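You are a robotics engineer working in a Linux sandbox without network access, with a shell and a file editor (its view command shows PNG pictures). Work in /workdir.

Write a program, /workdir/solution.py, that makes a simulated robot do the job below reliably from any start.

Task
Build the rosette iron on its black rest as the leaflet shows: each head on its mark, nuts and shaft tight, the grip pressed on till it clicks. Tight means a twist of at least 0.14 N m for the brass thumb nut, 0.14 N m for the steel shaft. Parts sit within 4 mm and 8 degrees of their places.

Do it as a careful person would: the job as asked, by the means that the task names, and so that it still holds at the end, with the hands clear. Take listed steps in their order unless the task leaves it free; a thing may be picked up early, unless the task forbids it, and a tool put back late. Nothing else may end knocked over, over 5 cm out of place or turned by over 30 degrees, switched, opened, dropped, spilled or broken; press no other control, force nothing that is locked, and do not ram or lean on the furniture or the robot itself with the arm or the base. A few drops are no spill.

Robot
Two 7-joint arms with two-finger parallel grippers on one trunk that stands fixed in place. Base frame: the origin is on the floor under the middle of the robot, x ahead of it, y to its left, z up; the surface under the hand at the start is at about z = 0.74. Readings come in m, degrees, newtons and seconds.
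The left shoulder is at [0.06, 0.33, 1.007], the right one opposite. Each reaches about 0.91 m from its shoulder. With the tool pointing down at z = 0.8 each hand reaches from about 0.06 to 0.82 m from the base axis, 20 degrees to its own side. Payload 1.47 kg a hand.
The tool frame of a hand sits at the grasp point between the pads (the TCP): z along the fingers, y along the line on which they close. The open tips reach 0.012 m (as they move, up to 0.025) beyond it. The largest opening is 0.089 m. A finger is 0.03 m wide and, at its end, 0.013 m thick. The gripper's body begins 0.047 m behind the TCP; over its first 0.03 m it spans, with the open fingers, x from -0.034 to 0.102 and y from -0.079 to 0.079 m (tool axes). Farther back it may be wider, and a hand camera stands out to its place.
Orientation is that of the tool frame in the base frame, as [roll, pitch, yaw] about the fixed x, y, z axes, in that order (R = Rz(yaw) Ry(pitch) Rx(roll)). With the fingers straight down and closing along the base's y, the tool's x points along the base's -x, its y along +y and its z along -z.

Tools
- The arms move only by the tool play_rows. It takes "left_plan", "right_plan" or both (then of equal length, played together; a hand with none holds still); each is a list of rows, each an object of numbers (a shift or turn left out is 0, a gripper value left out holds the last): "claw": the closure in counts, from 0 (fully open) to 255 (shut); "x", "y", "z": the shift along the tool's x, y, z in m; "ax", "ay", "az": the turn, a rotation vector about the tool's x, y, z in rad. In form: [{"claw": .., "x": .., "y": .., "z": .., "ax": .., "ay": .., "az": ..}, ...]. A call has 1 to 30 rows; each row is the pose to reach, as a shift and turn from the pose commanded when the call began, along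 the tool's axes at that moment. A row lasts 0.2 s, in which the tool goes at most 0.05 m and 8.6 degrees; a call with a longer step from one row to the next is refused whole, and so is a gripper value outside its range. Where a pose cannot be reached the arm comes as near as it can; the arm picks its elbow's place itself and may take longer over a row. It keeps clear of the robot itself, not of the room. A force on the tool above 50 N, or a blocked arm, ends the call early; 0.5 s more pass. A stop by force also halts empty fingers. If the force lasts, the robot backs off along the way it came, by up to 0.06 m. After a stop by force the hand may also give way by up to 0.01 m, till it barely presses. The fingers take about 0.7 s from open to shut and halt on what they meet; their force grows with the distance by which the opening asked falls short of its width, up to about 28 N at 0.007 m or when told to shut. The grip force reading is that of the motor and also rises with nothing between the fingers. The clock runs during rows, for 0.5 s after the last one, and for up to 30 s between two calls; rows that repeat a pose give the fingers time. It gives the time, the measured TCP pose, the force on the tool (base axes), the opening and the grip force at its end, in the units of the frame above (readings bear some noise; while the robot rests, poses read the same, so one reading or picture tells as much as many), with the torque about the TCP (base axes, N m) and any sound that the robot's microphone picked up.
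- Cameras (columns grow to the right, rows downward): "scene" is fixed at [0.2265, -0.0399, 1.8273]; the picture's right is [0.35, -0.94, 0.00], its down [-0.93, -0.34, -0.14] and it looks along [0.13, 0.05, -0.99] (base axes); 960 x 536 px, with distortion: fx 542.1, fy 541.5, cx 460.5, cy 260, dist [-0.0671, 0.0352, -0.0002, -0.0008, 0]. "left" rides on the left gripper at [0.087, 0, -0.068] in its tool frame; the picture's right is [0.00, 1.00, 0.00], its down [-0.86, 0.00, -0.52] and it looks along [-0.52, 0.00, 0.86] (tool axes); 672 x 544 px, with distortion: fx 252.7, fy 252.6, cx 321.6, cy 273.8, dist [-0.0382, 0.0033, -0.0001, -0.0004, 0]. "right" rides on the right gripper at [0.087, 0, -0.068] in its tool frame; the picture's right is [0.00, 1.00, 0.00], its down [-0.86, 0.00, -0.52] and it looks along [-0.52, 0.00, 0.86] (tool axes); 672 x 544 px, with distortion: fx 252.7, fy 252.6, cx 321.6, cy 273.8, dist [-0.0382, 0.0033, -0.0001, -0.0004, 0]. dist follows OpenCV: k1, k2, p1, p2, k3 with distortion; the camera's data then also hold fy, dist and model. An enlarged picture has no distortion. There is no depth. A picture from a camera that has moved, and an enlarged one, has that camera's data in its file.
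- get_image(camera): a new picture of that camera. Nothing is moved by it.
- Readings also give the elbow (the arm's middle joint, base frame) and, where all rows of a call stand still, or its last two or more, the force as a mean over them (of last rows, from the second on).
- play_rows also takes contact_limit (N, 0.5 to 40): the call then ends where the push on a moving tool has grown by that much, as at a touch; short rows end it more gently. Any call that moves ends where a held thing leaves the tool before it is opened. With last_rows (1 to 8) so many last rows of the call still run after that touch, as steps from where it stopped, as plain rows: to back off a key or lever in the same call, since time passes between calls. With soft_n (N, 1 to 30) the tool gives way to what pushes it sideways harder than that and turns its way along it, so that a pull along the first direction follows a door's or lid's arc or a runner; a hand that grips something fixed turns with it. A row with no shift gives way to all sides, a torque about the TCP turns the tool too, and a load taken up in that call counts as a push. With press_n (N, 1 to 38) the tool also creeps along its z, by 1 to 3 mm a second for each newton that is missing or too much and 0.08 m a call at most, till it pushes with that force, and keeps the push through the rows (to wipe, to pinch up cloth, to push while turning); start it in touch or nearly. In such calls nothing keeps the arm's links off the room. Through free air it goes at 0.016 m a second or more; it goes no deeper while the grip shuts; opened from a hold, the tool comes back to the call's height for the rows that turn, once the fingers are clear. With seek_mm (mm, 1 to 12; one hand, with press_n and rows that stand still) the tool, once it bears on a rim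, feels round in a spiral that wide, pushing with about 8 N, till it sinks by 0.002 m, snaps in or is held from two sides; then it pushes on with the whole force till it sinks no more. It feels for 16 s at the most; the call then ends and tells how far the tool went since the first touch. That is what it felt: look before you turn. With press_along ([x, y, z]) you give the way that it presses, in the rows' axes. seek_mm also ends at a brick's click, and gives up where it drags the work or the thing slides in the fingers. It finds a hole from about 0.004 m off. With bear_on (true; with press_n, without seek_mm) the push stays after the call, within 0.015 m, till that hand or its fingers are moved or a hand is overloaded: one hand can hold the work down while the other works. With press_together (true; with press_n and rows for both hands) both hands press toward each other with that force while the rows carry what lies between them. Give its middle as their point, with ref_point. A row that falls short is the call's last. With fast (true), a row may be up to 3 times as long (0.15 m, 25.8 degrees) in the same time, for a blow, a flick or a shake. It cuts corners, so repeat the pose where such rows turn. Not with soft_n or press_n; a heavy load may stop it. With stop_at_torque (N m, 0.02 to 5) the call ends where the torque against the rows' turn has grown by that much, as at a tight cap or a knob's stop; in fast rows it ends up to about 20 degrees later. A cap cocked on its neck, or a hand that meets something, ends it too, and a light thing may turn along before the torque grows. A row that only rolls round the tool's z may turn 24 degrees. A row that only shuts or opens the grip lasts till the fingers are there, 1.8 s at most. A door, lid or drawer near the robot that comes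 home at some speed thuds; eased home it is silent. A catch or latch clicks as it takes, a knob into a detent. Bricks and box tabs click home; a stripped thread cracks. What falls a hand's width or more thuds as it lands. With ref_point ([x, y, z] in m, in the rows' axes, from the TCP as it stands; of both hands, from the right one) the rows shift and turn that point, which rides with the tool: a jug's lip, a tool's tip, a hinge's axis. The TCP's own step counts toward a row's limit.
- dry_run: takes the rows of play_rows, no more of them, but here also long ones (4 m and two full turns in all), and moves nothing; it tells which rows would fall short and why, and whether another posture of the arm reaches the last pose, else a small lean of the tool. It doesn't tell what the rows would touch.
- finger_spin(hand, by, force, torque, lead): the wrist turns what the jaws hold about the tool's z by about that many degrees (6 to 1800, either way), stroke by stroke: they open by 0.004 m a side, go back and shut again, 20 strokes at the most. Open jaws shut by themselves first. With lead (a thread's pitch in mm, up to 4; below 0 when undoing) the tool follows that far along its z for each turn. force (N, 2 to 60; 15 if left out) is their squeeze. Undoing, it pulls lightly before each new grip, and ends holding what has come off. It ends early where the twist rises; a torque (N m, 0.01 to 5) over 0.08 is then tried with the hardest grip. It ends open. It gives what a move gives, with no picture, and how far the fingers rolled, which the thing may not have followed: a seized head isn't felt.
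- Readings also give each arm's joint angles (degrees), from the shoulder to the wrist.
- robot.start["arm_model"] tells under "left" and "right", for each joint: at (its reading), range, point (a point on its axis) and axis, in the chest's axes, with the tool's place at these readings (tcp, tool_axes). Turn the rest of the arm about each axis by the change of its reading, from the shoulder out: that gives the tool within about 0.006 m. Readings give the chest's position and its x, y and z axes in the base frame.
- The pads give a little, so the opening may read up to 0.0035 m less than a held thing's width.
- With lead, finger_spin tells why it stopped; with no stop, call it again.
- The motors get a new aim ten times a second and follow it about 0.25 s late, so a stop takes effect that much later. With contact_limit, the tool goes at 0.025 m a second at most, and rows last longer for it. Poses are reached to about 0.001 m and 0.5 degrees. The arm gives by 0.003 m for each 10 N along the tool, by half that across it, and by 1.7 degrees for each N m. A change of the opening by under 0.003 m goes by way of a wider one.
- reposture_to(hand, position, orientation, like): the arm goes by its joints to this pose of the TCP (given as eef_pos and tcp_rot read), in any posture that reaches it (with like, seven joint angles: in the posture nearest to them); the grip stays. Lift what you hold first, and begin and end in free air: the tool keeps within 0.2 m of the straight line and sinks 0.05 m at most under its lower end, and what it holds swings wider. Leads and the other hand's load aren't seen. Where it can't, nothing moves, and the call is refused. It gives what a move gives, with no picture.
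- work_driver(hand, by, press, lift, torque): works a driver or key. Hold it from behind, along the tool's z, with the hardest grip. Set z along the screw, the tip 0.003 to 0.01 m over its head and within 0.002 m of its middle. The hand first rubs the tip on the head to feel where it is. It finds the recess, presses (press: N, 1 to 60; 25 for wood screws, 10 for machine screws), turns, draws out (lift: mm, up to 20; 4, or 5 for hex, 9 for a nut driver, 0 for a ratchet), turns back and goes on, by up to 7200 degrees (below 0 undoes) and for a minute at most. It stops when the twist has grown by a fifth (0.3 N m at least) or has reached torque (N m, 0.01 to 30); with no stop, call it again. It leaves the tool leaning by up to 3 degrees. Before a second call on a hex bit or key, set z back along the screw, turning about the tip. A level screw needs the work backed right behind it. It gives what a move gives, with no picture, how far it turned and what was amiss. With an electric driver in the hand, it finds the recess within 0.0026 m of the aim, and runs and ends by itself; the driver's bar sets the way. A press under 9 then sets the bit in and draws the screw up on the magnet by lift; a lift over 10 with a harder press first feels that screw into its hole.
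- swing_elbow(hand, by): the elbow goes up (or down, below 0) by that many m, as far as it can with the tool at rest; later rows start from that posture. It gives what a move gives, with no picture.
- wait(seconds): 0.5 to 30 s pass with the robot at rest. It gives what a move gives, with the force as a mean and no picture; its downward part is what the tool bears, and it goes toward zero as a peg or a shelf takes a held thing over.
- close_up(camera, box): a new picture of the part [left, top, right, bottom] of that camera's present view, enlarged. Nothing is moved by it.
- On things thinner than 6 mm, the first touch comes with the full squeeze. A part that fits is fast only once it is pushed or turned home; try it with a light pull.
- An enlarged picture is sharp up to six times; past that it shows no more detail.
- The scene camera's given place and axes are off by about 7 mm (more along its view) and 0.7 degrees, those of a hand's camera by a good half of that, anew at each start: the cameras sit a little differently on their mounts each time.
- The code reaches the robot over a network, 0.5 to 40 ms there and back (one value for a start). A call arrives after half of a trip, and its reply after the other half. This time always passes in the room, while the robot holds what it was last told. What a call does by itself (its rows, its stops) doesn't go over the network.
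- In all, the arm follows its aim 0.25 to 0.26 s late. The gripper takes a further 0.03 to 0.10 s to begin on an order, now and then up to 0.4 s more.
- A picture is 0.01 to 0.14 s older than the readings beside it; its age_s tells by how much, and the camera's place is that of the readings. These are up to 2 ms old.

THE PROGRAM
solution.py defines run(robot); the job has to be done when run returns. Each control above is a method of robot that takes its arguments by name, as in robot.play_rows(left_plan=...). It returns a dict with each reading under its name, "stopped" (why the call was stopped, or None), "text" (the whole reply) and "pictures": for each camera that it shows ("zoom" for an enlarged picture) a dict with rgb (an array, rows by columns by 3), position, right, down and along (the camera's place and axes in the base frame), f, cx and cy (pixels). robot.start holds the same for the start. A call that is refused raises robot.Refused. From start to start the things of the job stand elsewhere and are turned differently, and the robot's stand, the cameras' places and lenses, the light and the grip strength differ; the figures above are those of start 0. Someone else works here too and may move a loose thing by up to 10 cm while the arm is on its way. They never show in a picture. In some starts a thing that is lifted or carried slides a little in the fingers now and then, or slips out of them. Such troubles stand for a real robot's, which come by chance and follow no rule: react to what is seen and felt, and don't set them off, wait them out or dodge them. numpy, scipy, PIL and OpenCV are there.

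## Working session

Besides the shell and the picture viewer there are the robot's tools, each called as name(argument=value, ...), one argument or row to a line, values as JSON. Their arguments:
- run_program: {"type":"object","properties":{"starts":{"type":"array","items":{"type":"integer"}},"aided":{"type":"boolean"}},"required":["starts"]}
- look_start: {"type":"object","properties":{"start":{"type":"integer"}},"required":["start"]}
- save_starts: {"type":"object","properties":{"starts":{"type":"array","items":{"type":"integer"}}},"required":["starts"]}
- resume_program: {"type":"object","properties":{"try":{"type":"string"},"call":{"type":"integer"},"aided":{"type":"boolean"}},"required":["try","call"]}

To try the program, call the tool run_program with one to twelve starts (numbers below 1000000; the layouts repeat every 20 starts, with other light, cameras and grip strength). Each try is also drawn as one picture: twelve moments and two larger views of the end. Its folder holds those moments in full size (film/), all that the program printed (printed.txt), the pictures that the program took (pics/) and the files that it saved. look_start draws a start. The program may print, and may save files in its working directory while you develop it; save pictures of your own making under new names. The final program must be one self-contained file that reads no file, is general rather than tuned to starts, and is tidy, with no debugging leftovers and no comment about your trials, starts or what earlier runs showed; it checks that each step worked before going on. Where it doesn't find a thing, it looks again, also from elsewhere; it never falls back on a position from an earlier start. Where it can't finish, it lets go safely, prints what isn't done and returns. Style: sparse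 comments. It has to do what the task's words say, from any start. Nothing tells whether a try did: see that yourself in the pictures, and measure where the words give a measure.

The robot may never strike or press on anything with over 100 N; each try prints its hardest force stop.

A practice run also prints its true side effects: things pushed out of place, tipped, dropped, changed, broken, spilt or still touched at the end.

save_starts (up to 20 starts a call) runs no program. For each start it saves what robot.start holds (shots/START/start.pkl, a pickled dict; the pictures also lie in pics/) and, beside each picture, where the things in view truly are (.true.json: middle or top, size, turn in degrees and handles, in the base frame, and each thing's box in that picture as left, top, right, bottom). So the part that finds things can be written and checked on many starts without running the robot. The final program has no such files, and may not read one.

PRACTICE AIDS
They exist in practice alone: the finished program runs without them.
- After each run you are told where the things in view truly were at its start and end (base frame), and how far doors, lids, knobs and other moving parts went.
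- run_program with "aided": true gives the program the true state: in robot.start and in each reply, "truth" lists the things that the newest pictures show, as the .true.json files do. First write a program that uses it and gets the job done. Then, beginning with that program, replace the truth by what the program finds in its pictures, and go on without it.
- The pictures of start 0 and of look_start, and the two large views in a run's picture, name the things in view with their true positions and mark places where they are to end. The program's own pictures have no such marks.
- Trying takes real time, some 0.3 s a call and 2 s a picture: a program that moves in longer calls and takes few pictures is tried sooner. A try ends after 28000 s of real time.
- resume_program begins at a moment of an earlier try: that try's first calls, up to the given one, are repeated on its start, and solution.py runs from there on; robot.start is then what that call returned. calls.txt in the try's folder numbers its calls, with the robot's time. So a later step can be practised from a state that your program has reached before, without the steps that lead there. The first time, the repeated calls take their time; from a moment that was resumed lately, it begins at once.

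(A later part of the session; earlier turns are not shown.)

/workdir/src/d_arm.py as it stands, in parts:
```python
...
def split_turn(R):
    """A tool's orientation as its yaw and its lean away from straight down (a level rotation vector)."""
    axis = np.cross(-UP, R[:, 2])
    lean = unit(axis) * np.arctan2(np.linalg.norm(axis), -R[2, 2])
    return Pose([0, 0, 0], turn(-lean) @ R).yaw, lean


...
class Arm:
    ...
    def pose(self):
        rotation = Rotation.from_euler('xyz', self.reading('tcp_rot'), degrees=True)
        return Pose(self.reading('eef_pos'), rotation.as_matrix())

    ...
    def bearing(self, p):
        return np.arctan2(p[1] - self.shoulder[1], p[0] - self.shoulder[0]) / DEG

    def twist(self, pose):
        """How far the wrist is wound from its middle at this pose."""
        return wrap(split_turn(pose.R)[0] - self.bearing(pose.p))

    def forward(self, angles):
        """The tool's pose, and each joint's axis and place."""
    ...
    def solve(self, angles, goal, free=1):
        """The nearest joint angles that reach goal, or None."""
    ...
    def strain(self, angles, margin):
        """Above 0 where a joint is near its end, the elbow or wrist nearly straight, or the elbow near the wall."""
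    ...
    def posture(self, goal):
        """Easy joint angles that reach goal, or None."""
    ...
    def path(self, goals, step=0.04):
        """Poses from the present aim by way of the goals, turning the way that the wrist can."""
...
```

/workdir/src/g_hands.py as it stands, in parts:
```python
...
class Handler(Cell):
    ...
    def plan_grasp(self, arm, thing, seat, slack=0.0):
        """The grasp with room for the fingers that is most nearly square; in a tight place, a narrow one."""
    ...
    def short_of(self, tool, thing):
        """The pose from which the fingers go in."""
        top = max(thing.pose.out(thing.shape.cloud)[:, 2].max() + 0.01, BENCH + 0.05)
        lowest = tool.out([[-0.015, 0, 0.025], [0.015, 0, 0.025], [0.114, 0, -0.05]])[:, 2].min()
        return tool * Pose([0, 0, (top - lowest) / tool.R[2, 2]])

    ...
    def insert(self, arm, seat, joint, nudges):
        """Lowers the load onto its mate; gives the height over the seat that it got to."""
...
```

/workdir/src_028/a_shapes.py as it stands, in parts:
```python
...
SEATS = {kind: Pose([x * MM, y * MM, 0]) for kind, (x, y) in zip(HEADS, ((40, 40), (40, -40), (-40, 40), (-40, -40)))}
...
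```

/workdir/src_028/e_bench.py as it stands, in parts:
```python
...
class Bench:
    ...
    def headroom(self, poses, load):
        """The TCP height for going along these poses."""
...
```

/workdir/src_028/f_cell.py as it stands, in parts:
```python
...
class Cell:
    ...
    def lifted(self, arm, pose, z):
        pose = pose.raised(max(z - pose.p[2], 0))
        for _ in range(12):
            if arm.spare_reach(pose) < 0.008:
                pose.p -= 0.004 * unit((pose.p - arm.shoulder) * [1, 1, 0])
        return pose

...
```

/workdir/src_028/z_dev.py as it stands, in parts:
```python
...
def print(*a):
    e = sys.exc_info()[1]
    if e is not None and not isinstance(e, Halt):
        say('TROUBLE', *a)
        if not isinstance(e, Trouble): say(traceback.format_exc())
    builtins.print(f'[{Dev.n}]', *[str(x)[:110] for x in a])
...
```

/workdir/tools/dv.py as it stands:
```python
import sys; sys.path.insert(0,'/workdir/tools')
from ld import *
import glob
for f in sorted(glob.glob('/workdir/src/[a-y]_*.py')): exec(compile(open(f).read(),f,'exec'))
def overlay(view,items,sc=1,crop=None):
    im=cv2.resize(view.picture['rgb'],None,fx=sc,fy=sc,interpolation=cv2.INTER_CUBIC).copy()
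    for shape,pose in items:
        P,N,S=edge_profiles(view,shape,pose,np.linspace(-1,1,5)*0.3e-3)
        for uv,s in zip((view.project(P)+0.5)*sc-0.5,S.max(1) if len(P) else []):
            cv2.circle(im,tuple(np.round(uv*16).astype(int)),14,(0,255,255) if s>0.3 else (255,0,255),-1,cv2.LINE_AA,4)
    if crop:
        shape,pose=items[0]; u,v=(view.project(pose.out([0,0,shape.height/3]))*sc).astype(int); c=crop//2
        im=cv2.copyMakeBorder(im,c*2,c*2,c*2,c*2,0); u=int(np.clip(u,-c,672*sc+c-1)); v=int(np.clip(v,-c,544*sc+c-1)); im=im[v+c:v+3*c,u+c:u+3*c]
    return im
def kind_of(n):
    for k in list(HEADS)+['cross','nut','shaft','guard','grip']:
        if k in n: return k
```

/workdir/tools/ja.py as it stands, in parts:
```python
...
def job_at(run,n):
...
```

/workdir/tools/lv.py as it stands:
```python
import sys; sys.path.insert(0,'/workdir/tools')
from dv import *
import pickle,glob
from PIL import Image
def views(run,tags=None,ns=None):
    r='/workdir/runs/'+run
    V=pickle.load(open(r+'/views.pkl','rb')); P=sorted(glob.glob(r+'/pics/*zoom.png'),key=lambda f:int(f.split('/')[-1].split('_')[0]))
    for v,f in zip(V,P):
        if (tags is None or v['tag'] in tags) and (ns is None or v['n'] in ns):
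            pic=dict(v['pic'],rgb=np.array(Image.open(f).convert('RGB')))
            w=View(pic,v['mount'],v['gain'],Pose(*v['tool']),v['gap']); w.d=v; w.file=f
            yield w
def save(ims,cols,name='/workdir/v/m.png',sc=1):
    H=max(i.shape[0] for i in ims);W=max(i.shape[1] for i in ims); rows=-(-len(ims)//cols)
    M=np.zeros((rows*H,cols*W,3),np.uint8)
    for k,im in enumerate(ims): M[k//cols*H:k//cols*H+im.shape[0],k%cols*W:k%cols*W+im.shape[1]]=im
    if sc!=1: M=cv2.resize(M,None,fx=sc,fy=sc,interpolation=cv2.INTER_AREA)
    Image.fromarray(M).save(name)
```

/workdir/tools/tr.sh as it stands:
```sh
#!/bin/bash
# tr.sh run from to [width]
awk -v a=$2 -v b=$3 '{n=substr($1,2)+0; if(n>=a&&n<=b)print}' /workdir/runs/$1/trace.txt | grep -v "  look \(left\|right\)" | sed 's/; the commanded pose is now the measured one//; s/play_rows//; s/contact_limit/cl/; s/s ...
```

View /workdir/v/m.png

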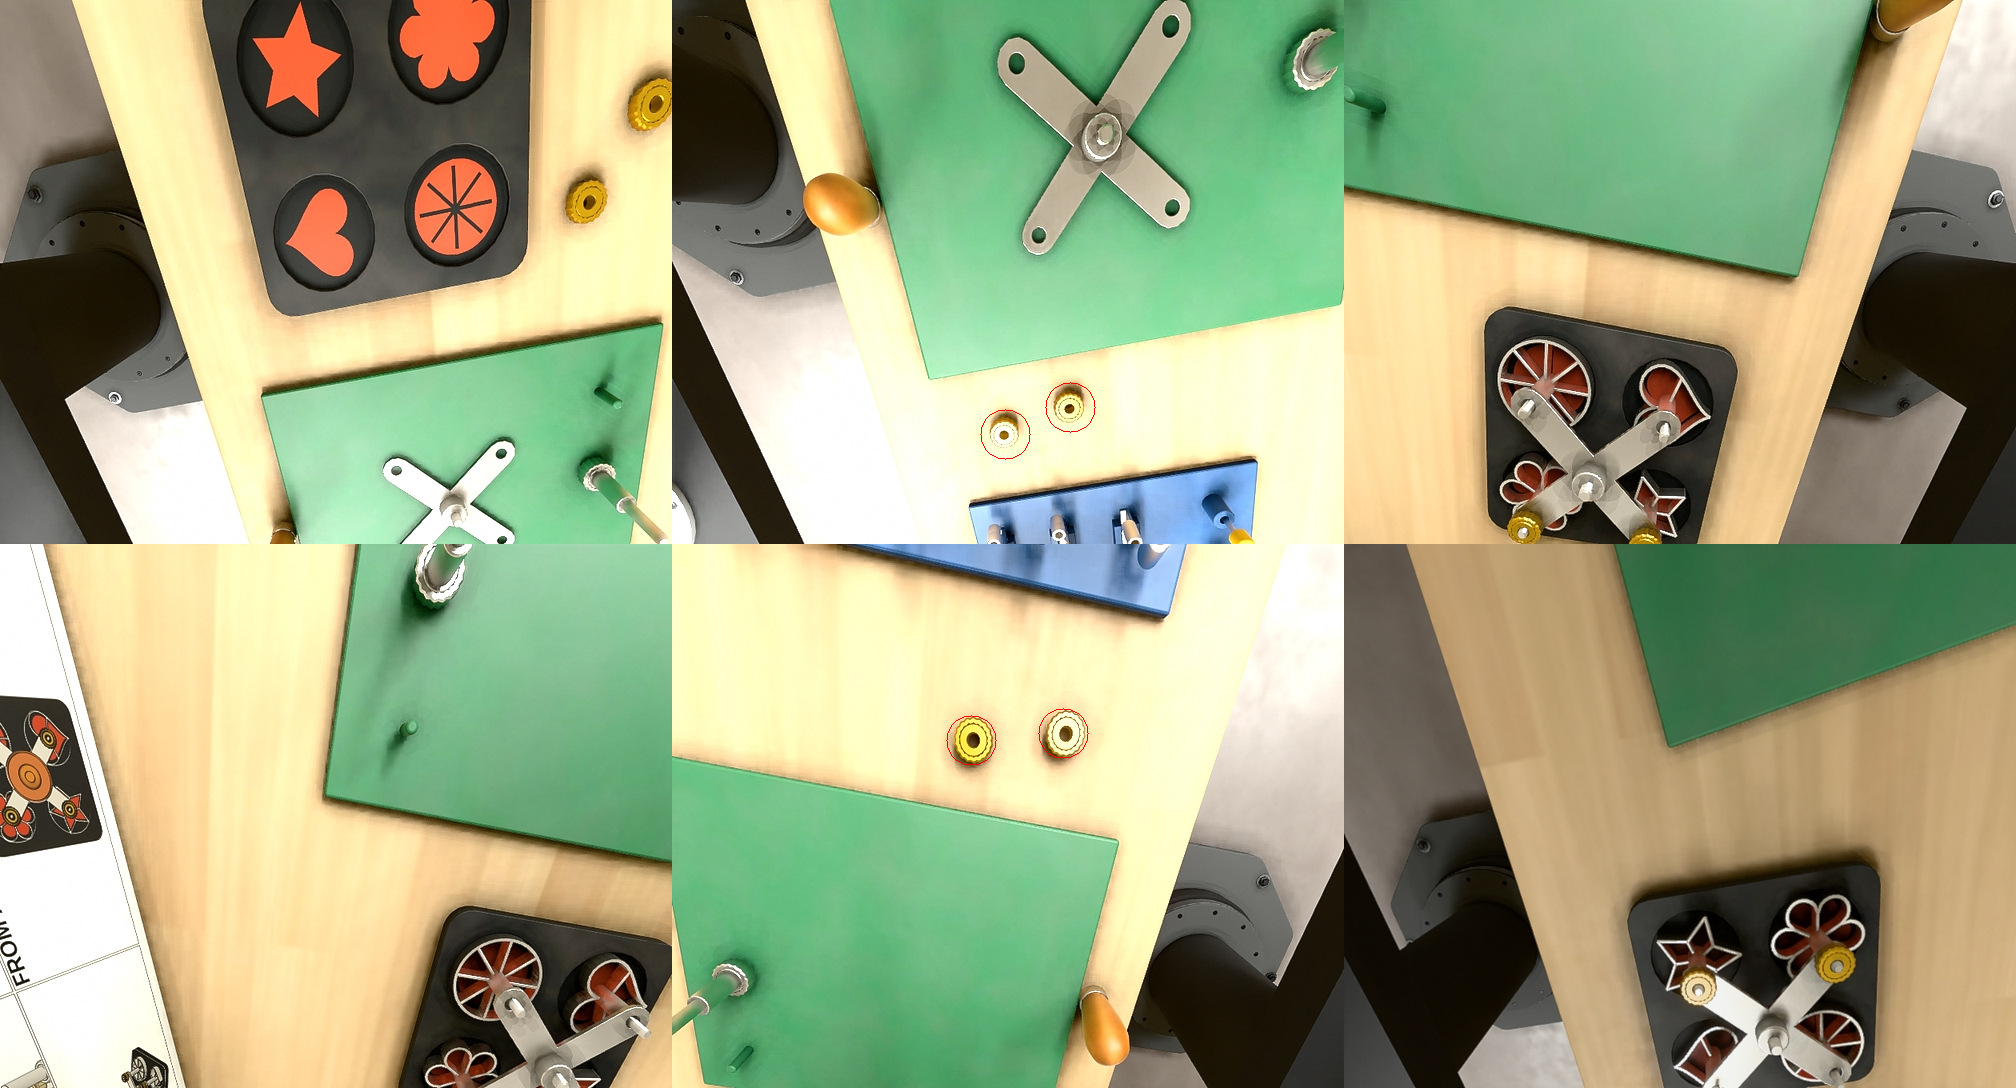

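```bash
cd /workdir && tools/tr.sh 029_start81 560 860 200 | grep -v "^\[[0-9 ]*\] [lr] [0-9]* \[" | grep -v "stock shaft [0-9] $\|known \[\]\| prior \|stock None" | cut -c1-220 | head -90
```

```text
[602 1402] r reposture_to 0 [ 388.1 81.8 1011.6] [-180.0, 0.2, 40.0] F [-0.5, -0.2, 0.0] Mz 0.02 gap 0.025 q [50, 10, 2, 98, 0, 73, 12] 
[612 1451] stock shaft 0 shaft 0.458 0.080 t125 1.04
[612 1451] LOST shaft truth [] known [([0.42, 0.099, 0.756], 125, np.float64(1.04))]
[619 1484] l reposture_to 0 [471.6 86. 916.9] [-180.0, 0.1, -26.8] F [0.5, -1.6, 0.7] Mz 0.0 gap 0.0311 q [31, 5, 0, 120, 0, 56, 4] 
[621 1486] TROUBLE the shaft on the cross: the shaft is not where it was
[621 1486] STEP place shaft
[644 1582] stock shaft 0 shaft 0.504 0.348 t101 1.45
[644 1582] LOST shaft truth [] known [([0.547, 0.322, 0.75], 101, np.float64(1.45))]
[648 1604] measure shaft [504.6 348.2 757.7] yaw 148.6 tilt 98.9 score 0.43 
[650 1609] l 13 {'cl': 4} [548.3 322.5 775.6] [179.9, 27.0, -30.8] F [0.0, 0.8, -1.0] Mz 0.01 gap 0.0357 q [12, 37, -8, 97, -7, 71, -22] 
[651 1610] picked left shaft [-37.9 0.4 37.3] yaw -0.6 tilt 108.1 lean 27
[653 1617] hold shaft [-39. 0.4 39.5] yaw -1.3 tilt 108.0 score 1.59 
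[654 1623] l 29 {'cl': 3} [618.9 313.4 790.2] [-180.0, -67.9, -63.9] F [-0.1, 0.2, -0.4] Mz 0.0 gap 0.0124 q [-29, 39, 11, 113, 80, 62, -148] stop 28 : TOUCH got
[656 1627] TROUBLE the shaft on the cross: the left arm did not get through: stop 10 : the arm was blocked (hand on something outside)
[659 1634] l 20 {'cl': 6} [542.9 441.2 937.2] [177.2, -69.1, -63.5] F [0.1, -0.1, 0.5] Mz 0.01 gap 0.0249 q [-42, 21, 3, 114, 64, 85, -135] the left wrist leant on something, up to 16 N | hardest pres
[660 1636] l 20 {'cl': 6} [536.4 437.1 940.5] [175.1, -69.8, -63.1] F [-0.5, 0.2, 0.1] Mz -0.03 gap 0.0249 q [-42, 21, 3, 114, 63, 87, -135] the left wrist leant on something, up to 58 N | hardest pre
[661 1640] l 20 {'cl': 6} [493.7 431.2 997.7] [170.1, -70.6, -60.8] F [-0.6, -0.5, -1.1] Mz 0.02 gap 0.0249 q [-45, 12, 2, 117, 60, 95, -131] the left wrist leant on something, up to 49 N | hardest pr
[662 1641] l 21 {'cl': 6} [ 492.7 431.2 1000.3] [169.8, -70.7, -60.4] F [-0.1, -0.4, 0.4] Mz 0.0 gap 0.0249 q [-44, 11, 2, 117, 60, 95, -130] the left wrist leant on something, up to 50 N | hardest pr
[663 1645] STEP place shaft
[678 1682] stock shaft 0 shaft 0.456 0.073 t126 1.05
[678 1682] LOST shaft truth [] known [([0.426, 0.101, 0.764], 126, np.float64(1.05))]
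[680 1692] r reposture_to 0 [ 420. -334.7 1040.3] [179.9, 0.1, 0.1] F [0.5, -0.3, -0.1] Mz 0.04 gap 0.025 q [0, -23, 0, 127, 0, 76, -1] hardest press of base, trunk or arm so far: 57 N
[687 1713] TROUBLE the shaft on the cross: the shaft is not where it was
[687 1713] STEP place shaft
[702 1768] stock shaft 0 shaft 0.456 0.073 t126 1.06
[702 1768] LOST shaft truth [] known [([0.426, 0.102, 0.764], 126, np.float64(1.06))]
[709 1799] stock shaft 0 shaft 0.460 0.076 t124 1.17
[709 1799] LOST shaft truth [] known [([0.425, 0.1, 0.766], 124, np.float64(1.17))]
[709 1799] TROUBLE the shaft on the cross: the shaft is not where it was
[709 1799] STEP place shaft
[717 1831] TROUBLE the shaft on the cross: the shaft is not where it was
[717 1831] STEP place shaft
[718 1848] l reposture_to 0 [ 419.7 485.2 1040.2] [179.8, 0.0, -0.2] F [0.6, -0.6, -0.1] Mz 0.01 gap 0.0249 q [-23, -17, 0, 122, 0, 75, -24] hardest press of base, trunk or arm so far: 57 N
[754 1977] l reposture_to 0 [618.1 250.3 916.5] [-180.0, -0.2, 79.9] F [0.1, 1.0, 0.6] Mz 0.03 gap 0.0249 q [8, 20, 0, 99, 0, 61, 88] hardest press of base, trunk or arm so far: 57 N
[756 1978] stock shaft 0 shaft 0.628 0.294 t1 1.03
[756 1978] LOST shaft truth [] known [([0.628, 0.294, 0.788], 1, np.float64(1.03))]
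[764 2002] TROUBLE the shaft on the cross: the shaft is not where it was
[764 2002] STEP place shaft
[776 2041] stock shaft 0 shaft 0.456 0.072 t125 1.06
[776 2041] LOST shaft truth [] known [([0.426, 0.102, 0.764], 125, np.float64(1.06))]
[778 2053] r reposture_to 0 [ 419.4 -334.8 1040.3] [180.0, -0.1, 0.0] F [-0.3, 0.0, 0.2] Mz -0.01 gap 0.025 q [0, -23, 0, 128, 0, 76, -1] hardest press of base, trunk or arm so far: 57 N
[786 2074] TROUBLE the shaft on the cross: the shaft is not where it was
[786 2074] STEP place shaft
[800 2120] stock shaft 0 shaft 0.455 0.073 t126 1.06
[800 2120] LOST shaft truth [] known [([0.426, 0.102, 0.763], 126, np.float64(1.06))]
[811 2156] TROUBLE the shaft on the cross: the shaft is not where it was
[811 2156] STEP place shaft
[825 2212] stock shaft 0 shaft 0.456 0.073 t126 1.06
[825 2212] LOST shaft truth [] known [([0.426, 0.101, 0.764], 126, np.float64(1.06))]
[835 2250] TROUBLE the shaft on the cross: the shaft is not where it was
[835 2250] STEP place shaft
[837 2264] r reposture_to 0 [ 455.2 78.7 1012.1] [-179.9, -0.1, -80.0] F [0.0, 0.3, 0.2] Mz -0.05 gap 0.025 q [44, 18, 2, 86, -1, 76, 126] hardest press of base, trunk or arm so far: 57 N
[849 2296] stock shaft 0 shaft 0.455 0.073 t125 1.05
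[849 2296] LOST shaft truth [] known [([0.425, 0.102, 0.763], 125, np.float64(1.05))]
[859 2337] TROUBLE the shaft on the cross: the shaft is not where it was
```

```bash
cd /workdir && tools/tr.sh 029_start89 50 165 200 | grep -v "^\[[0-9 ]*\] [lr] [0-9]* \[" | grep -v "stock shaft [0-9] $\|known \[\]\|stock None" | cut -c1-200 | head -70; echo; tools/tr.sh 029_start90 100 175 200 | grep -v "stock None" | cut -c1-200 | head -50
```

```text
[52 85] measure flower [438.4 226. 743.9] yaw 12.4 tilt 8.7 score 0.64 
[54 91] l 15 {'cl': 4} [440.1 219.3 789.2] [179.5, 8.5, -92.7] F [1.5, -0.4, 0.5] Mz -0.05 gap 0.0358 q [0, 8, 19, 141, -18, 36, -59] 
[55 92] picked left flower [ 0.1 0. 45.2] yaw -105.1 tilt 179.8 lean 9
[57 95] prior [ 0.1 0. 45.2] yaw -105.1 tilt 179.8
[57 95] TROUBLE the flower head on its mark: the flower does not lie in the fingers as it was taken
[59 99] TROUBLE the flower head on its mark: the flower slipped
[62 102] stock flower 4 
[66 119] stock flower 4 
[68 132] stock flower 4 
[70 148] stock flower 4 
[72 163] stock flower 4 
[74 179] stock flower 4 
[77 193] stock flower 4 
[77 193] STEP place flower
[81 211] stock flower 0 flower 0.572 0.118 t126 1.18
[81 211] LOST flower truth [] known [([0.593, 0.102, 0.76], 126, np.float64(1.18))]
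[85 232] stock flower 4 
[87 247] stock flower 4 
[87 247] TROUBLE the flower head on its mark: the flower is not where it was
[87 247] STEP place flower
[89 262] stock flower 0 flower 0.572 0.118 t127 1.20
[89 262] LOST flower truth [] known [([0.593, 0.102, 0.76], 127, np.float64(1.2))]
[93 282] stock flower 4 
[95 295] stock flower 4 
[95 295] TROUBLE the flower head on its mark: the flower is not where it was
[95 295] STEP place flower
[97 310] stock flower 0 flower 0.572 0.118 t126 1.18
[97 310] LOST flower truth [] known [([0.594, 0.102, 0.76], 126, np.float64(1.18))]
[101 328] stock flower 4 
[103 344] stock flower 4 
[103 344] TROUBLE the flower head on its mark: the flower is not where it was
[103 344] STEP place flower
[105 359] stock flower 0 flower 0.573 0.118 t127 1.16
[105 359] LOST flower truth [] known [([0.594, 0.102, 0.76], 127, np.float64(1.16))]
[110 380] stock flower 4 
[112 393] stock flower 4 
[112 393] TROUBLE the flower head on its mark: the flower is not where it was
[112 393] STEP place flower
[114 407] stock flower 0 flower 0.572 0.118 t126 1.21
[114 407] LOST flower truth [] known [([0.593, 0.102, 0.76], 126, np.float64(1.21))]
[118 427] stock flower 4 
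[120 441] stock flower 4 
[120 441] TROUBLE the flower head on its mark: the flower is not where it was
[120 441] STEP place flower
[122 453] stock flower 0 flower 0.572 0.118 t127 1.19
[122 453] LOST flower truth [] known [([0.593, 0.102, 0.76], 127, np.float64(1.19))]
[126 470] stock flower 4 
[128 485] stock flower 4 
[128 485] TROUBLE the flower head on its mark: the flower is not where it was
[128 485] STEP place flower
[130 497] stock flower 0 flower 0.573 0.118 t126 1.17
[130 497] LOST flower truth [] known [([0.594, 0.102, 0.76], 126, np.float64(1.17))]
[135 518] stock flower 4 
[137 530] stock flower 4 
[137 530] TROUBLE the flower head on its mark: the flower is not where it was
[137 530] STEP place flower
[139 543] stock flower 0 flower 0.572 0.118 t126 1.18
[139 543] LOST flower truth [] known [([0.594, 0.102, 0.761], 126, np.float64(1.18))]
[143 561] stock flower 4 
[146 575] stock flower 4 
[146 575] TROUBLE the flower head on its mark: the flower is not where it was
[146 575] STEP place flower
[148 590] stock flower 0 flower 0.573 0.118 t127 1.20
[148 590] LOST flower truth [] known [([0.594, 0.102, 0.76], 127, np.float64(1.2))]
[152 606] measure flower [572.5 118.1 780.3] yaw 83.1 tilt 126.0 score 0.40 
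[154 612] l 17 {'cl': 4} [606. 93. 780.7] [179.9, 18.2, -37.2] F [-0.4, 0.0, 0.1] Mz -0.01 gap 0.0359 q [17, 53, 13, 68, -14, 78, -6] 
[155 613] picked left flower [-39.8 0. 13.5] yaw -106.9 tilt 72.2 lean 18
[157 618] prior [-39.8 0. 13.5] yaw -106.9 tilt 72.2
[157 618] hold flower [-40.6 -0.2 13.5] yaw -107.9 tilt 71.9 score 0.67 
[158 625] l 30 {'cl': 3} [661.1 57.5 781. ] [179.9, 4.4, -113.5] F [-0.3, 0.7, 0.3] Mz -0.04 gap 0.0115 q [9, 53, 25, 73, -28, 60, -74] stop 30 : TOUCH got

[100 172] l 3 [357.2 -17.6 837.3] [179.9, 0.5, -29.9] F [-0.7, -0.7, -0.1] Mz -0.04 gap 0.0118 q [1, 14, 49, 129, -14, 44, 30] 
[101 173] l 3 [358.6 -19.7 833.7] [-179.8, 0.2, -29.9] F [-0.5, 0.1, -0.6] Mz -0.03 gap 0.0118 q [2, 14, 48, 129, -16, 43, 31] 
[102 173] prior [ 2.6 -0.3 46.9] yaw -30.0 tilt 179.7
[102 173] hold star [ 2.2 -0.3 47.1] yaw -29.9 tilt 179.8 score 1.39 
[102 173] insert at [360.2 -20.1 748.9] yaw 0.0 tilt 0.0
[103 175] l 3 [357.8 -19.6 833.4] [-179.8, 0.2, -29.9] F [-0.7, 0.2, -0.3] Mz -0.02 gap 0.0118 q [2, 14, 48, 129, -16, 43, 32] 
[104 180] l 22 {'cl': 3} [358.1 -19.6 796. ] [-179.8, 0.2, -29.9] F [0.6, 0.6, 0.7] Mz -0.02 gap 0.0118 q [6, 20, 44, 130, -23, 38, 36] stop 21 : TOUCH got
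[104 180] inserted star 0.0
[105 181] l 1 [358.1 -19.6 795.9] [-179.8, 0.2, -29.9] F [0.0, 0.1, 1.0] Mz 0.03 gap 0.0246 q [6, 20, 44, 130, -23, 38, 36] 
[106 182] l 5 [356.2 -18.8 861.2] [-179.9, 0.1, -29.8] F [-0.3, 0.3, -0.4] Mz -0.03 gap 0.0246 q [0, 10, 50, 128, -10, 46, 28] 
[107 183] l 3 [356.2 -18.7 861. ] [-179.9, 0.1, -29.8] F [0.8, -0.3, 0.5] Mz 0.0 gap 0.0246 q [0, 10, 50, 128, -10, 46, 28] 
[107 183] released star [360.1 -20.2 748.9] yaw -0.0 tilt 0.2 lean 0
[108 183] sits True star [-0.4 -0.5 0.1] yaw 0.2 tilt 0.1 
[108 183] DONE star cpu 39
[108 183] STEP place heart
[109 190] l 18 [522.6 291.1 979.8] [179.9, 0.1, 86.8] F [0.0, 0.1, 0.0] Mz -0.01 gap 0.0246 q [-24, -2, 29, 117, 1, 65, 91] 
[110 190] TROUBLE the heart head on its mark: the left arm cannot reach [0.52 0.33 0.92]
[111 194] r 6 [ 379.8 -570.2 1159.3] [-179.8, -0.1, 0.2] F [0.4, 0.4, -0.1] Mz 0.0 gap 0.0886 q [-15, -13, -18, 98, -4, 94, -33] 
[112 199] l 21 {'cl': 6} [ 522.6 290.7 1059. ] [179.9, 0.1, 86.8] F [0.0, -0.6, -0.4] Mz 0.02 gap 0.0246 q [-24, -4, 28, 105, 2, 78, 90] 
[113 202] l 13 [ 419.3 280.6 1039.6] [179.9, 0.1, 0.0] F [0.0, 0.2, 0.4] Mz 0.0 gap 0.0246 q [-15, -24, 19, 127, 8, 76, 0] 
[113 202] STEP place heart
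[114 204] r 6 [ 421.3 -539.8 1039.7] [-179.8, -0.1, 0.2] F [0.6, 0.0, 0.6] Mz -0.05 gap 0.0886 q [-13, -12, -16, 118, -3, 74, -28] 
[115 209] l 13 [521.7 289.7 980.5] [-179.8, 0.0, 86.5] F [-0.9, 0.2, -0.5] Mz -0.02 gap 0.0246 q [-25, -2, 30, 116, 1, 65, 91] 
[116 209] TROUBLE the heart head on its mark: the left arm cannot reach [0.52 0.33 0.92]
[117 213] r 6 [ 378.6 -569.4 1160.4] [-179.8, -0.1, 0.2] F [-0.6, 0.4, 0.5] Mz 0.02 gap 0.0886 q [-15, -14, -18, 98, -4, 94, -33] 
[118 218] l 20 {'cl': 6} [ 521.6 289.7 1060.2] [-179.9, 0.0, 86.5] F [-0.5, 0.7, 0.1] Mz -0.01 gap 0.0246 q [-25, -4, 29, 105, 2, 78, 90] 
[119 221] l 13 [ 420.1 280.9 1040.3] [180.0, -0.2, 0.3] F [-0.5, 0.4, 0.2] Mz 0.01 gap 0.0246 q [-16, -24, 20, 127, 8, 76, 0] 
[119 221] STEP place heart
[120 223] r 6 [ 418.3 -540.1 1041.1] [-179.8, -0.1, 0.2] F [-0.2, 0.2, 0.6] Mz 0.0 gap 0.0886 q [-13, -13, -16, 118, -3, 75, -28] 
[121 224] r 3 [ 418.2 -540.3 1041.4] [-179.8, -0.1, 0.2] F [-1.2, 1.1, -0.4] Mz 0.02 gap 0.0886 q [-13, -13, -16, 118, -3, 75, -28] 
[122 228] l 13 [521.1 290.8 979.5] [180.0, 0.0, 86.5] F [0.4, -0.1, 0.2] Mz 0.01 gap 0.0246 q [-26, -2, 31, 117, 1, 65, 90] 
[123 228] TROUBLE the heart head on its mark: the left arm cannot reach [0.52 0.33 0.92]
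[124 233] r 6 [ 380. -569.1 1161.4] [-179.8, -0.1, 0.2] F [0.6, 0.8, 0.0] Mz -0.04 gap 0.0886 q [-15, -13, -18, 98, -4, 95, -33] 
[125 238] l 21 {'cl': 6} [ 521.2 290.2 1059.6] [180.0, 0.0, 86.5] F [0.6, -0.6, -1.0] Mz 0.02 gap 0.0246 q [-26, -4, 30, 105, 2, 78, 90] 
[126 241] l 13 [ 419.2 281.4 1038.6] [179.9, -0.2, 0.3] F [0.0, 0.1, -0.5] Mz 0.01 gap 0.0246 q [-16, -24, 20, 127, 8, 76, 0] 
[126 241] STEP place heart
[127 243] r 6 [ 419.8 -539.9 1041.6] [179.8, 0.1, 0.1] F [0.4, -0.6, -0.3] Mz 0.03 gap 0.0886 q [-13, -13, -16, 118, -4, 75, -27] 
[128 248] l 13 [521.8 288.4 978.7] [180.0, 0.0, 86.3] F [-0.4, -0.6, 0.0] Mz -0.02 gap 0.0246 q [-27, -2, 32, 117, 1, 65, 91] 
[129 249] l 3 [521.7 288.5 978.8] [180.0, 0.0, 86.2] F [-0.4, 0.0, -0.6] Mz 0.01 gap 0.0246 q [-27, -2, 32, 117, 1, 65, 90] 
[130 249] TROUBLE the heart head on its mark: the left arm cannot reach [0.52 0.33 0.92]
[131 253] r 6 [ 378.8 -567.8 1160.6] [179.8, 0.1, 0.1] F [0.6, 0.3, -0.1] Mz -0.02 gap 0.0886 q [-14, -14, -18, 98, -4, 94, -33] 
[132 254] r 3 [ 379. -567.8 1160.4] [179.8, 0.1, 0.1] F [0.0, -0.2, 0.1] Mz 0.0 gap 0.0886 q [-14, -14, -18, 98, -4, 94, -33] 
[133 258] l 20 {'cl': 6} [ 523.1 289.4 1059.3] [179.9, 0.0, 86.2] F [-0.4, -0.8, 0.2] Mz 0.03 gap 0.0246 q [-26, -4, 30, 105, 2, 78, 90] 
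[134 262] l 13 [ 419.8 280.4 1040.6] [179.9, 0.4, 0.2] F [0.5, -0.3, -0.5] Mz -0.01 gap 0.0246 q [-17, -24, 20, 126, 8, 77, 0] 
[134 262] STEP place heart
[135 264] r 6 [ 419.9 -537.1 1040. ] [-179.9, -0.1, 0.0] F [0.5, 0.5, 0.0] Mz 0.0 gap 0.0886 q [-13, -13, -16, 118, -3, 74, -27] 
[136 265] r 3 [ 420.4 -536.9 1039.8] [-179.9, -0.1, 0.0] F [-0.2, 0.1, 0.1] Mz 0.0 gap 0.0886 q [-13, -13, -16, 118, -3, 74, -27] 
[137 269] l 13 [522.2 289.9 979.7] [-180.0, 0.0, 86.8] F [-0.3, 0.0, -0.1] Mz -0.01 gap 0.0246 q [-27, -2, 32, 117, 1, 65, 91] 
[138 269] TROUBLE the heart head on its mark: the left arm cannot reach [0.52 0.33 0.92]
[139 274] r 6 [ 381.7 -570.6 1160. ] [-179.9, -0.1, 0.0] F [0.1, -0.2, 0.1] Mz -0.01 gap 0.0886 q [-15, -13, -19, 98, -4, 94, -33] 
```

```bash
cd /workdir && cat > /tmp/a.py <<'E'
import sys; sys.path.insert(0,'/workdir/tools')
from ja import *
np.set_printoptions(precision=3,suppress=True,linewidth=200)
j=job_at('029_start90',110); arm=j.arms[0]
th=[t for t in j.bench.loose if t.kind=='heart'][0]; seat=arm.rest*SEATS['heart']
print(th.pose.p,th.pose.yaw,th.pose.tilt,'wall',arm.wall)
tool=j.plan_grasp(arm,th,seat,0.005); above=j.short_of(tool,th)
print(tool.p,split_turn(tool.R),arm.twist(tool),arm.posture(tool),arm.posture(above))
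z=j.bench.headroom([above],None); g=j.lifted(arm,above,z+0.045); print(g.p)
for swing in (0,25,-25,50,-50):
    a=np.array([-arm.side*arm.bearing(g.p),15,swing,100,0,65,arm.side*arm.twist(g)]); a=arm.solve(a,g,[1,1,0,1,1,1,1]); 
    if a is not None:
        _,axes,points=arm.forward(a); print(swing,a,arm.strain(a,5),points[3,1]+0.1*abs(axes[3,1])+0.045)
print(arm.model['range'])
E
timeout 200 python3 /tmp/a.py; tools/tr.sh 029_start90 160 200 200 | grep -v "stock None" | cut -c1-200 | head -30
```

```text
[0.525 0.325 0.744] -138.69663484405268 9.769097966148445 wall 0.48495912210937114
[0.524 0.33  0.794] (np.float64(101.65905682969205), array([ 0.038,  0.009, -0.   ])) 101.64992932452014 [ 25.768  17.046 -25.    129.077   8.396  36.302  96.548] [ 25.692  10.206 -25.    127.427   3.089  43.899 100.367]
[0.524 0.328 0.917]
0 [  1.136   2.576   0.    122.445  -2.614  55.591 104.273] 1.2312754257987013 0.47365294838676725
25 [-23.573   2.845  25.    122.436  -4.065  55.647 105.39 ] 3.147935214202864 0.47940292775197973
-25 [ 25.857   2.844 -25.    122.466  -1.171  55.534 103.183] -0.7035429133996578 0.46784849336917217
50 [-48.098   3.996  50.    122.372  -6.298  55.833 107.081] 6.069227181109207 0.48816680365269877
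-50 [ 50.386   3.983 -50.    122.432   1.063  55.571 101.491] -3.693803536531874 0.4588777114997755
[[-175.0, 175.0], [-116.0, 118.0], [-175.0, 175.0], [-3.0, 181.0], [-175.0, 175.0], [-95.0, 178.0], [-175.0, 175.0]]
[161 381] measure heart [525.1 325.1 744. ] yaw -138.5 tilt 0.0 score 0.00 
[162 382] r 4 [ 540. 39.5 1000. ] [-180.0, -12.1, 119.9] F [0.1, -0.2, -0.5] Mz -0.05 gap 0.0886 q [7, 30, 36, 79, -5, 75, -80] 
[163 382] stock heart 4 
[163 382] LOST heart truth [] known []
[164 415] r 11 [661.9 -2.5 899.4] [180.0, -11.7, 60.2] F [0.4, 0.4, 0.7] Mz 0.03 gap 0.0886 q [13, 40, 20, 76, -7, 56, -29] 
[165 415] stock heart 1 
[165 415] LOST heart truth [] known []
[165 415] TROUBLE the heart head on its mark: the heart is not where it was
[165 415] STEP place heart
[166 428] r 19 [ 422.2 -542.6 1041.3] [-179.9, -0.1, 0.1] F [-0.6, 1.0, 1.1] Mz 0.0 gap 0.0886 q [-23, -12, -7, 117, -1, 74, -29] 
[167 429] r 3 [ 422.3 -542.4 1041.3] [-179.9, -0.1, 0.1] F [-0.7, 0.1, 0.1] Mz 0.04 gap 0.0886 q [-23, -12, -7, 117, -1, 74, -29] 
[168 430] r 3 [ 419.7 -538.4 1040.1] [-179.9, -0.1, 0.1] F [0.0, 0.0, -0.1] Mz 0.0 gap 0.0886 q [-23, -12, -7, 118, -1, 74, -29] 
[169 433] l 12 [ 355.4 1. 1013. ] [-179.9, 0.1, 79.9] F [-0.9, -0.2, -0.1] Mz -0.03 gap 0.0246 q [-34, -27, 70, 116, 26, 76, 107] 
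[170 433] stock heart 4 
[170 433] LOST heart truth [] known []
[171 465] l reposture_to 0 [ 555.7 2.1 1012.7] [-179.8, 0.0, 79.9] F [0.4, 0.3, 0.9] Mz 0.01 gap 0.0246 q [32, 24, 2, 78, 0, 78, 114] 
[172 466] l 3 [ 555.4 2. 1012.9] [-179.9, 0.1, 79.8] F [-0.7, -0.2, 0.5] Mz -0.02 gap 0.0246 q [32, 24, 2, 78, -1, 78, 114] 
[173 466] stock heart 4 
[173 466] LOST heart truth [] known []
[174 499] l 8 [ 553.4 241. 1012.8] [-179.9, 0.1, 79.8] F [-0.1, 1.2, 0.1] Mz 0.01 gap 0.0246 q [17, 5, -7, 104, 1, 72, 90] 
[175 500] l 3 [ 553.4 240.8 1012.9] [-179.9, 0.1, 79.8] F [0.5, 0.0, -0.1] Mz 0.01 gap 0.0246 q [17, 5, -7, 104, 1, 72, 90] 
[176 500] stock heart 0 heart 0.525 0.325 t10 1.74
[176 500] LOST heart truth [] known [([0.524, 0.331, 0.777], 10, np.float64(1.74))]
[177 504] l 5 [532.4 291.4 981.3] [-179.8, 0.0, 101.6] F [0.5, 1.1, -0.2] Mz 0.02 gap 0.0246 q [15, 0, -10, 114, 0, 66, 106] 
[179 508] l 6 [527.2 329.1 845.5] [180.0, -1.9, 101.5] F [0.6, 0.0, -0.2] Mz 0.01 gap 0.0359 q [12, 10, -11, 127, 0, 44, 102] 
[180 509] l 3 [527.2 328.9 845.5] [180.0, -1.9, 101.5] F [0.4, 0.3, -0.3] Mz 0.0 gap 0.0359 q [12, 10, -11, 127, 0, 44, 102] 
[181 509] measure heart [525.3 324.9 744.2] yaw -138.9 tilt 10.4 score 0.64 
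[182 511] l 3 [526.1 327.5 845.4] [180.0, -1.9, 101.5] F [0.5, -0.6, -0.7] Mz -0.01 gap 0.0359 q [12, 10, -11, 127, 0, 44, 102] 
[183 515] l 15 {'cl': 4} [524.1 329.9 788.5] [-179.9, -1.4, 101.5] F [0.8, 0.0, -0.5] Mz 0.0 gap 0.0359 q [11, 16, -10, 129, 3, 35, 100] 
[184 516] l 1 [524. 330. 788.3] [-179.9, -1.4, 101.5] F [-0.1, 0.5, 0.2] Mz -0.01 gap 0.012 q [11, 16, -10, 129, 3, 35, 100] 
```

```bash
cd /workdir && tools/tr.sh 029_start89 55 62 200;  tools/tr.sh 029_start89 78 87 200; tools/tr.sh 029_start89 148 190 200 | grep -v "stock None"; cat > /tmp/b.py <<'E'
import sys; sys.path.insert(0,'/workdir/tools')
from lv import *
ims=[]
for w in views('029_start89',None,[57,62,66,81,83,84,85,87,150,152]):
    print(w.d['n'],w.d['tag'])
    ims.append(w.picture['rgb'])
save(ims,3)
E
timeout 100 python3 /tmp/b.py
```

```text
[55 92] l 1 [440. 219.3 789.1] [179.5, 8.5, -92.7] F [0.1, -0.7, -0.4] Mz -0.06 gap 0.0118 q [0, 8, 19, 141, -18, 36, -59] 
[55 92] picked left flower [ 0.1 0. 45.2] yaw -105.1 tilt 179.8 lean 9
[56 95] l 10 [540.3 130.7 832. ] [179.8, -0.1, -44.9] F [-0.4, -0.8, 0.4] Mz 0.02 gap 0.0052 q [7, 20, 17, 116, -8, 45, -17] 
[57 95] prior [ 0.1 0. 45.2] yaw -105.1 tilt 179.8
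[57 95] TROUBLE the flower head on its mark: the flower does not lie in the fingers as it was taken
[58 96] l 1 [540.3 130.8 832.1] [179.8, -0.1, -44.9] F [-0.1, -0.2, -0.1] Mz 0.01 gap 0.0052 q [7, 20, 17, 116, -8, 45, -17] 
[59 99] l 8 [620.1 88.8 816.6] [179.6, 0.2, -50.7] F [-0.4, -0.2, -0.3] Mz -0.03 gap 0.0 q [10, 38, 16, 91, -12, 53, -20] stop 5 : the held thing left the tool
[59 99] TROUBLE the flower head on its mark: the flower slipped
[60 100] l 1 [619.4 90.5 816.8] [179.6, 0.2, -50.6] F [-0.2, -0.5, 0.3] Mz 0.01 gap 0.0 q [10, 37, 16, 91, -12, 53, -20] 
[61 102] l 9 [474.4 122.1 952.4] [179.8, 0.1, -50.6] F [-0.1, -0.4, 1.4] Mz 0.01 gap 0.0 q [6, 0, 20, 120, 0, 61, -24] 
[62 102] stock flower 4 
[62 102] LOST flower truth [] known []
[78 209] l 18 [ 458. 152.5 1014.3] [180.0, 0.1, 79.8] F [0.6, 0.1, -0.2] Mz -0.04 gap 0.0 q [7, -8, 16, 118, 2, 70, 102] 
[79 210] l 3 [ 458.1 152.4 1014.2] [180.0, 0.1, 79.8] F [0.3, -0.2, -0.6] Mz -0.01 gap 0.0 q [7, -8, 16, 118, 2, 70, 102] 
[80 211] l 3 [ 455.5 151.6 1012.6] [180.0, 0.1, 80.3] F [0.6, 0.1, -0.9] Mz -0.01 gap 0.0 q [7, -9, 16, 118, 3, 70, 102] 
[81 211] stock flower 0 flower 0.572 0.118 t126 1.18
[81 211] LOST flower truth [] known [([0.593, 0.102, 0.76], 126, np.float64(1.18))]
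[82 229] l 17 [560.5 126.7 962.4] [180.0, 0.2, -37.1] F [0.2, -0.2, 0.8] Mz 0.0 gap 0.0 q [7, 14, 17, 100, -5, 66, -12] 
[83 229] stock None 0 cross 0.514 -0.081 t1 2.11, shaft 0.635 -0.143 t0 1.27, nut 0.395 0.005 t0 2.00, nut 0.721 -0.153 t0 2.00, nut 0.734 -0.243 t0 2.00, nut 0.488 -0.322 t0 2.00, guard 0.389 -0.235 
[84 232] l 4 [ 570.9 119.6 1011.9] [180.0, 0.2, -37.0] F [0.0, 0.0, 0.3] Mz -0.01 gap 0.0 q [7, 16, 18, 90, -5, 75, -11] 
[85 232] stock flower 4 
[85 232] LOST flower truth [] known []
[86 247] l 6 [508.5 78.9 913.8] [179.9, -0.1, -37.5] F [0.4, -0.6, -0.3] Mz 0.02 gap 0.0 q [11, 12, 20, 112, -5, 57, -5] 
[87 247] stock flower 4 
[87 247] LOST flower truth [] known []
[87 247] TROUBLE the flower head on its mark: the flower is not where it was
[87 247] STEP place flower
[148 590] stock flower 0 flower 0.573 0.118 t127 1.20
[148 590] LOST flower truth [] known [([0.594, 0.102, 0.76], 127, np.float64(1.2))]
[149 601] l 17 [560.9 127.1 962.9] [179.8, 0.0, -37.1] F [1.0, 0.1, 0.4] Mz 0.0 gap 0.0 q [9, 14, 14, 100, -4, 66, -13] 
[151 606] l 6 [621.3 81.6 840.3] [179.8, 17.8, -37.2] F [0.2, -0.1, 0.2] Mz 0.0 gap 0.0359 q [18, 54, 14, 56, -14, 89, -7] 
[152 606] measure flower [572.5 118.1 780.3] yaw 83.1 tilt 126.0 score 0.40 
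[153 608] l 3 [621.9 81.3 841.3] [179.8, 17.8, -37.3] F [0.6, -0.1, 0.0] Mz 0.0 gap 0.0359 q [18, 54, 14, 55, -14, 89, -7] 
[154 612] l 17 {'cl': 4} [606. 93. 780.7] [179.9, 18.2, -37.2] F [-0.4, 0.0, 0.1] Mz -0.01 gap 0.0359 q [17, 53, 13, 68, -14, 78, -6] 
[155 613] l 1 [606.1 92.9 780.7] [179.9, 18.2, -37.2] F [-0.2, -0.7, 0.0] Mz 0.0 gap 0.0115 q [17, 53, 13, 68, -14, 78, -6] 
[155 613] picked left flower [-39.8 0. 13.5] yaw -106.9 tilt 72.2 lean 18
[156 618] l 14 [661.6 58.2 832.8] [-179.7, 4.4, -113.2] F [-0.3, 0.6, -0.3] Mz 0.01 gap 0.0115 q [9, 49, 26, 72, -27, 65, -74] 
[157 618] prior [-39.8 0. 13.5] yaw -106.9 tilt 72.2
[157 618] hold flower [-40.6 -0.2 13.5] yaw -107.9 tilt 71.9 score 0.67 
[158 625] l 30 {'cl': 3} [661.1 57.5 781. ] [179.9, 4.4, -113.5] F [-0.3, 0.7, 0.3] Mz -0.04 gap 0.0115 q [9, 53, 25, 73, -28, 60, -74] stop 30 : TOUCH got
[159 626] l 1 [661.1 57.9 781.3] [179.9, 4.4, -113.5] F [-0.2, 0.6, 0.5] Mz 0.0 gap 0.0248 q [9, 53, 25, 73, -28, 60, -74] 
[160 628] l 5 [659.4 53.4 845.8] [179.9, 4.4, -113.5] F [0.2, -0.6, -0.3] Mz -0.03 gap 0.0248 q [9, 48, 26, 71, -26, 67, -75] 
[160 628] released flower [677.8 95.5 770.6] yaw -2.0 tilt 112.5 lean 4
[161 630] l 7 [ 667.2 94.6 1014.5] [179.9, -0.2, -93.4] F [-0.5, -0.4, 0.5] Mz -0.01 gap 0.0248 q [9, 42, 25, 51, -17, 89, -65] 
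[162 630] stock flower 4 
[162 630] LOST flower truth [] known []
[163 641] l 6 [560.5 89.9 914.6] [179.9, 0.2, -113.3] F [0.3, -1.7, 0.0] Mz 0.02 gap 0.0248 q [-2, 22, 32, 101, -13, 61, -79] 
[164 641] stock flower 4 
[164 641] LOST flower truth [] known []
[165 654] l 13 [504. 125.1 967.5] [-179.9, 0.1, -8.5] F [0.0, 0.1, -0.5] Mz -0.01 gap 0.0248 q [3, 4, 22, 112, -2, 64, 18] 
[166 657] l 13 [ 455.5 152.3 1013.4] [-179.9, 0.0, 79.8] F [-0.8, 0.2, 0.8] Mz -0.03 gap 0.0248 q [1, -9, 22, 118, 4, 70, 101] 
[167 657] stock flower 4 
[167 657] LOST flower truth [] known []
[168 668] l 8 [ 656.2 153.2 1014.7] [-179.9, 0.0, 79.7] F [0.4, 1.0, -0.8] Mz 0.0 gap 0.0248 q [3, 32, 22, 66, -12, 83, 102] 
[169 669] l 3 [ 656. 153.2 1014.6] [-179.9, 0.0, 79.7] F [0.0, 0.9, 0.4] Mz -0.01 gap 0.0248 q [2, 32, 22, 66, -12, 83, 102] 
[170 669] stock flower 4 
[170 669] LOST flower truth [] known []
[171 679] l 8 [ 655.2 393.5 1013.9] [-179.9, 0.0, 79.8] F [0.0, -0.1, 1.0] Mz 0.04 gap 0.0248 q [-17, 26, 15, 76, -6, 79, 77] 
[172 679] stock flower 4 
[172 679] LOST flower truth [] known []
[173 692] l 7 [ 455.4 390.8 1012.8] [180.0, -0.1, 80.1] F [0.8, 0.3, 0.4] Mz 0.01 gap 0.0248 q [-25, -15, 15, 125, 4, 70, 68] 
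[174 692] stock flower 4 
[174 692] LOST flower truth [] known []
[175 706] l 13 [531.1 6.8 912.1] [-179.9, -0.1, 80.1] F [0.6, 0.0, -0.3] Mz -0.01 gap 0.0248 q [6, 26, 34, 97, -16, 62, 125] 
[176 706] stock flower 4 
[176 706] LOST flower truth [] known []
[177 716] l 6 [662.1 56. 914.4] [-179.9, 0.0, 80.1] F [0.3, 0.1, -0.3] Mz -0.01 gap 0.0248 q [7, 45, 29, 64, -21, 75, 115] 
[178 718] l 3 [662. 55.9 914.6] [180.0, 0.0, 80.1] F [0.9, 0.0, -0.3] Mz 0.0 gap 0.0248 q [7, 45, 29, 64, -21, 75, 115] 
[179 718] stock flower 4 
[179 718] LOST flower truth [] known []
[180 729] l 9 [771.5 253.1 900.4] [-180.0, -12.1, 59.8] F [0.7, 0.5, 0.2] Mz 0.0 gap 0.0248 q [-1, 57, 24, 47, -32, 77, 79] 
[181 730] l 3 [771.4 252.8 900.1] [-180.0, -12.0, 59.8] F [-0.5, -0.4, 0.0] Mz 0.02 gap 0.0248 q [-1, 57, 24, 47, -32, 77, 79] 
[182 730] stock flower 2 
[182 730] LOST flower truth [] known []
[183 737] l 9 [600.3 374.7 912.9] [179.7, 0.0, 80.1] F [0.0, 0.0, 0.7] Mz 0.02 gap 0.0248 q [-32, 19, 31, 105, -11, 59, 83] 
[184 737] stock flower 3 
[184 737] LOST flower truth [] known []
[185 748] l 7 [409.7 371.8 913.8] [-180.0, 0.1, 80.1] F [-1.3, -0.8, 0.4] Mz -0.01 gap 0.0248 q [-36, -21, 28, 145, 12, 55, 63] 
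[186 750] l 3 [409.8 371.8 913.8] [-179.9, 0.1, 80.1] F [0.2, -0.1, -0.9] Mz -0.04 gap 0.0248 q [-36, -21, 28, 145, 12, 55, 63] 
[187 750] stock flower 2 
[187 750] LOST flower truth [] known []
[188 760] l 12 [ 421.8 428.5 1039.5] [-179.9, 0.0, 0.1] F [0.3, 0.3, -0.4] Mz 0.02 gap 0.0248 q [-25, -20, 9, 125, 3, 75, -18] 
[189 763] r 13 [ 451.7 28.7 1013.1] [179.8, 0.1, -79.7] F [-0.4, -0.6, 0.2] Mz -0.01 gap 0.0889 q [-9, 19, 60, 96, -17, 75, 134] 
[190 764] r 3 [ 451.7 28.3 1013. ] [179.8, 0.1, -79.7] F [-0.3, 0.2, -0.3] Mz -0.01 gap 0.0889 q [-9, 19, 60, 96, -17, 75, 134] 
57 present
62 look_over
66 look_over
81 look_over
83 look_over
85 look_over
87 look_over
150 look_over
152 examine
```

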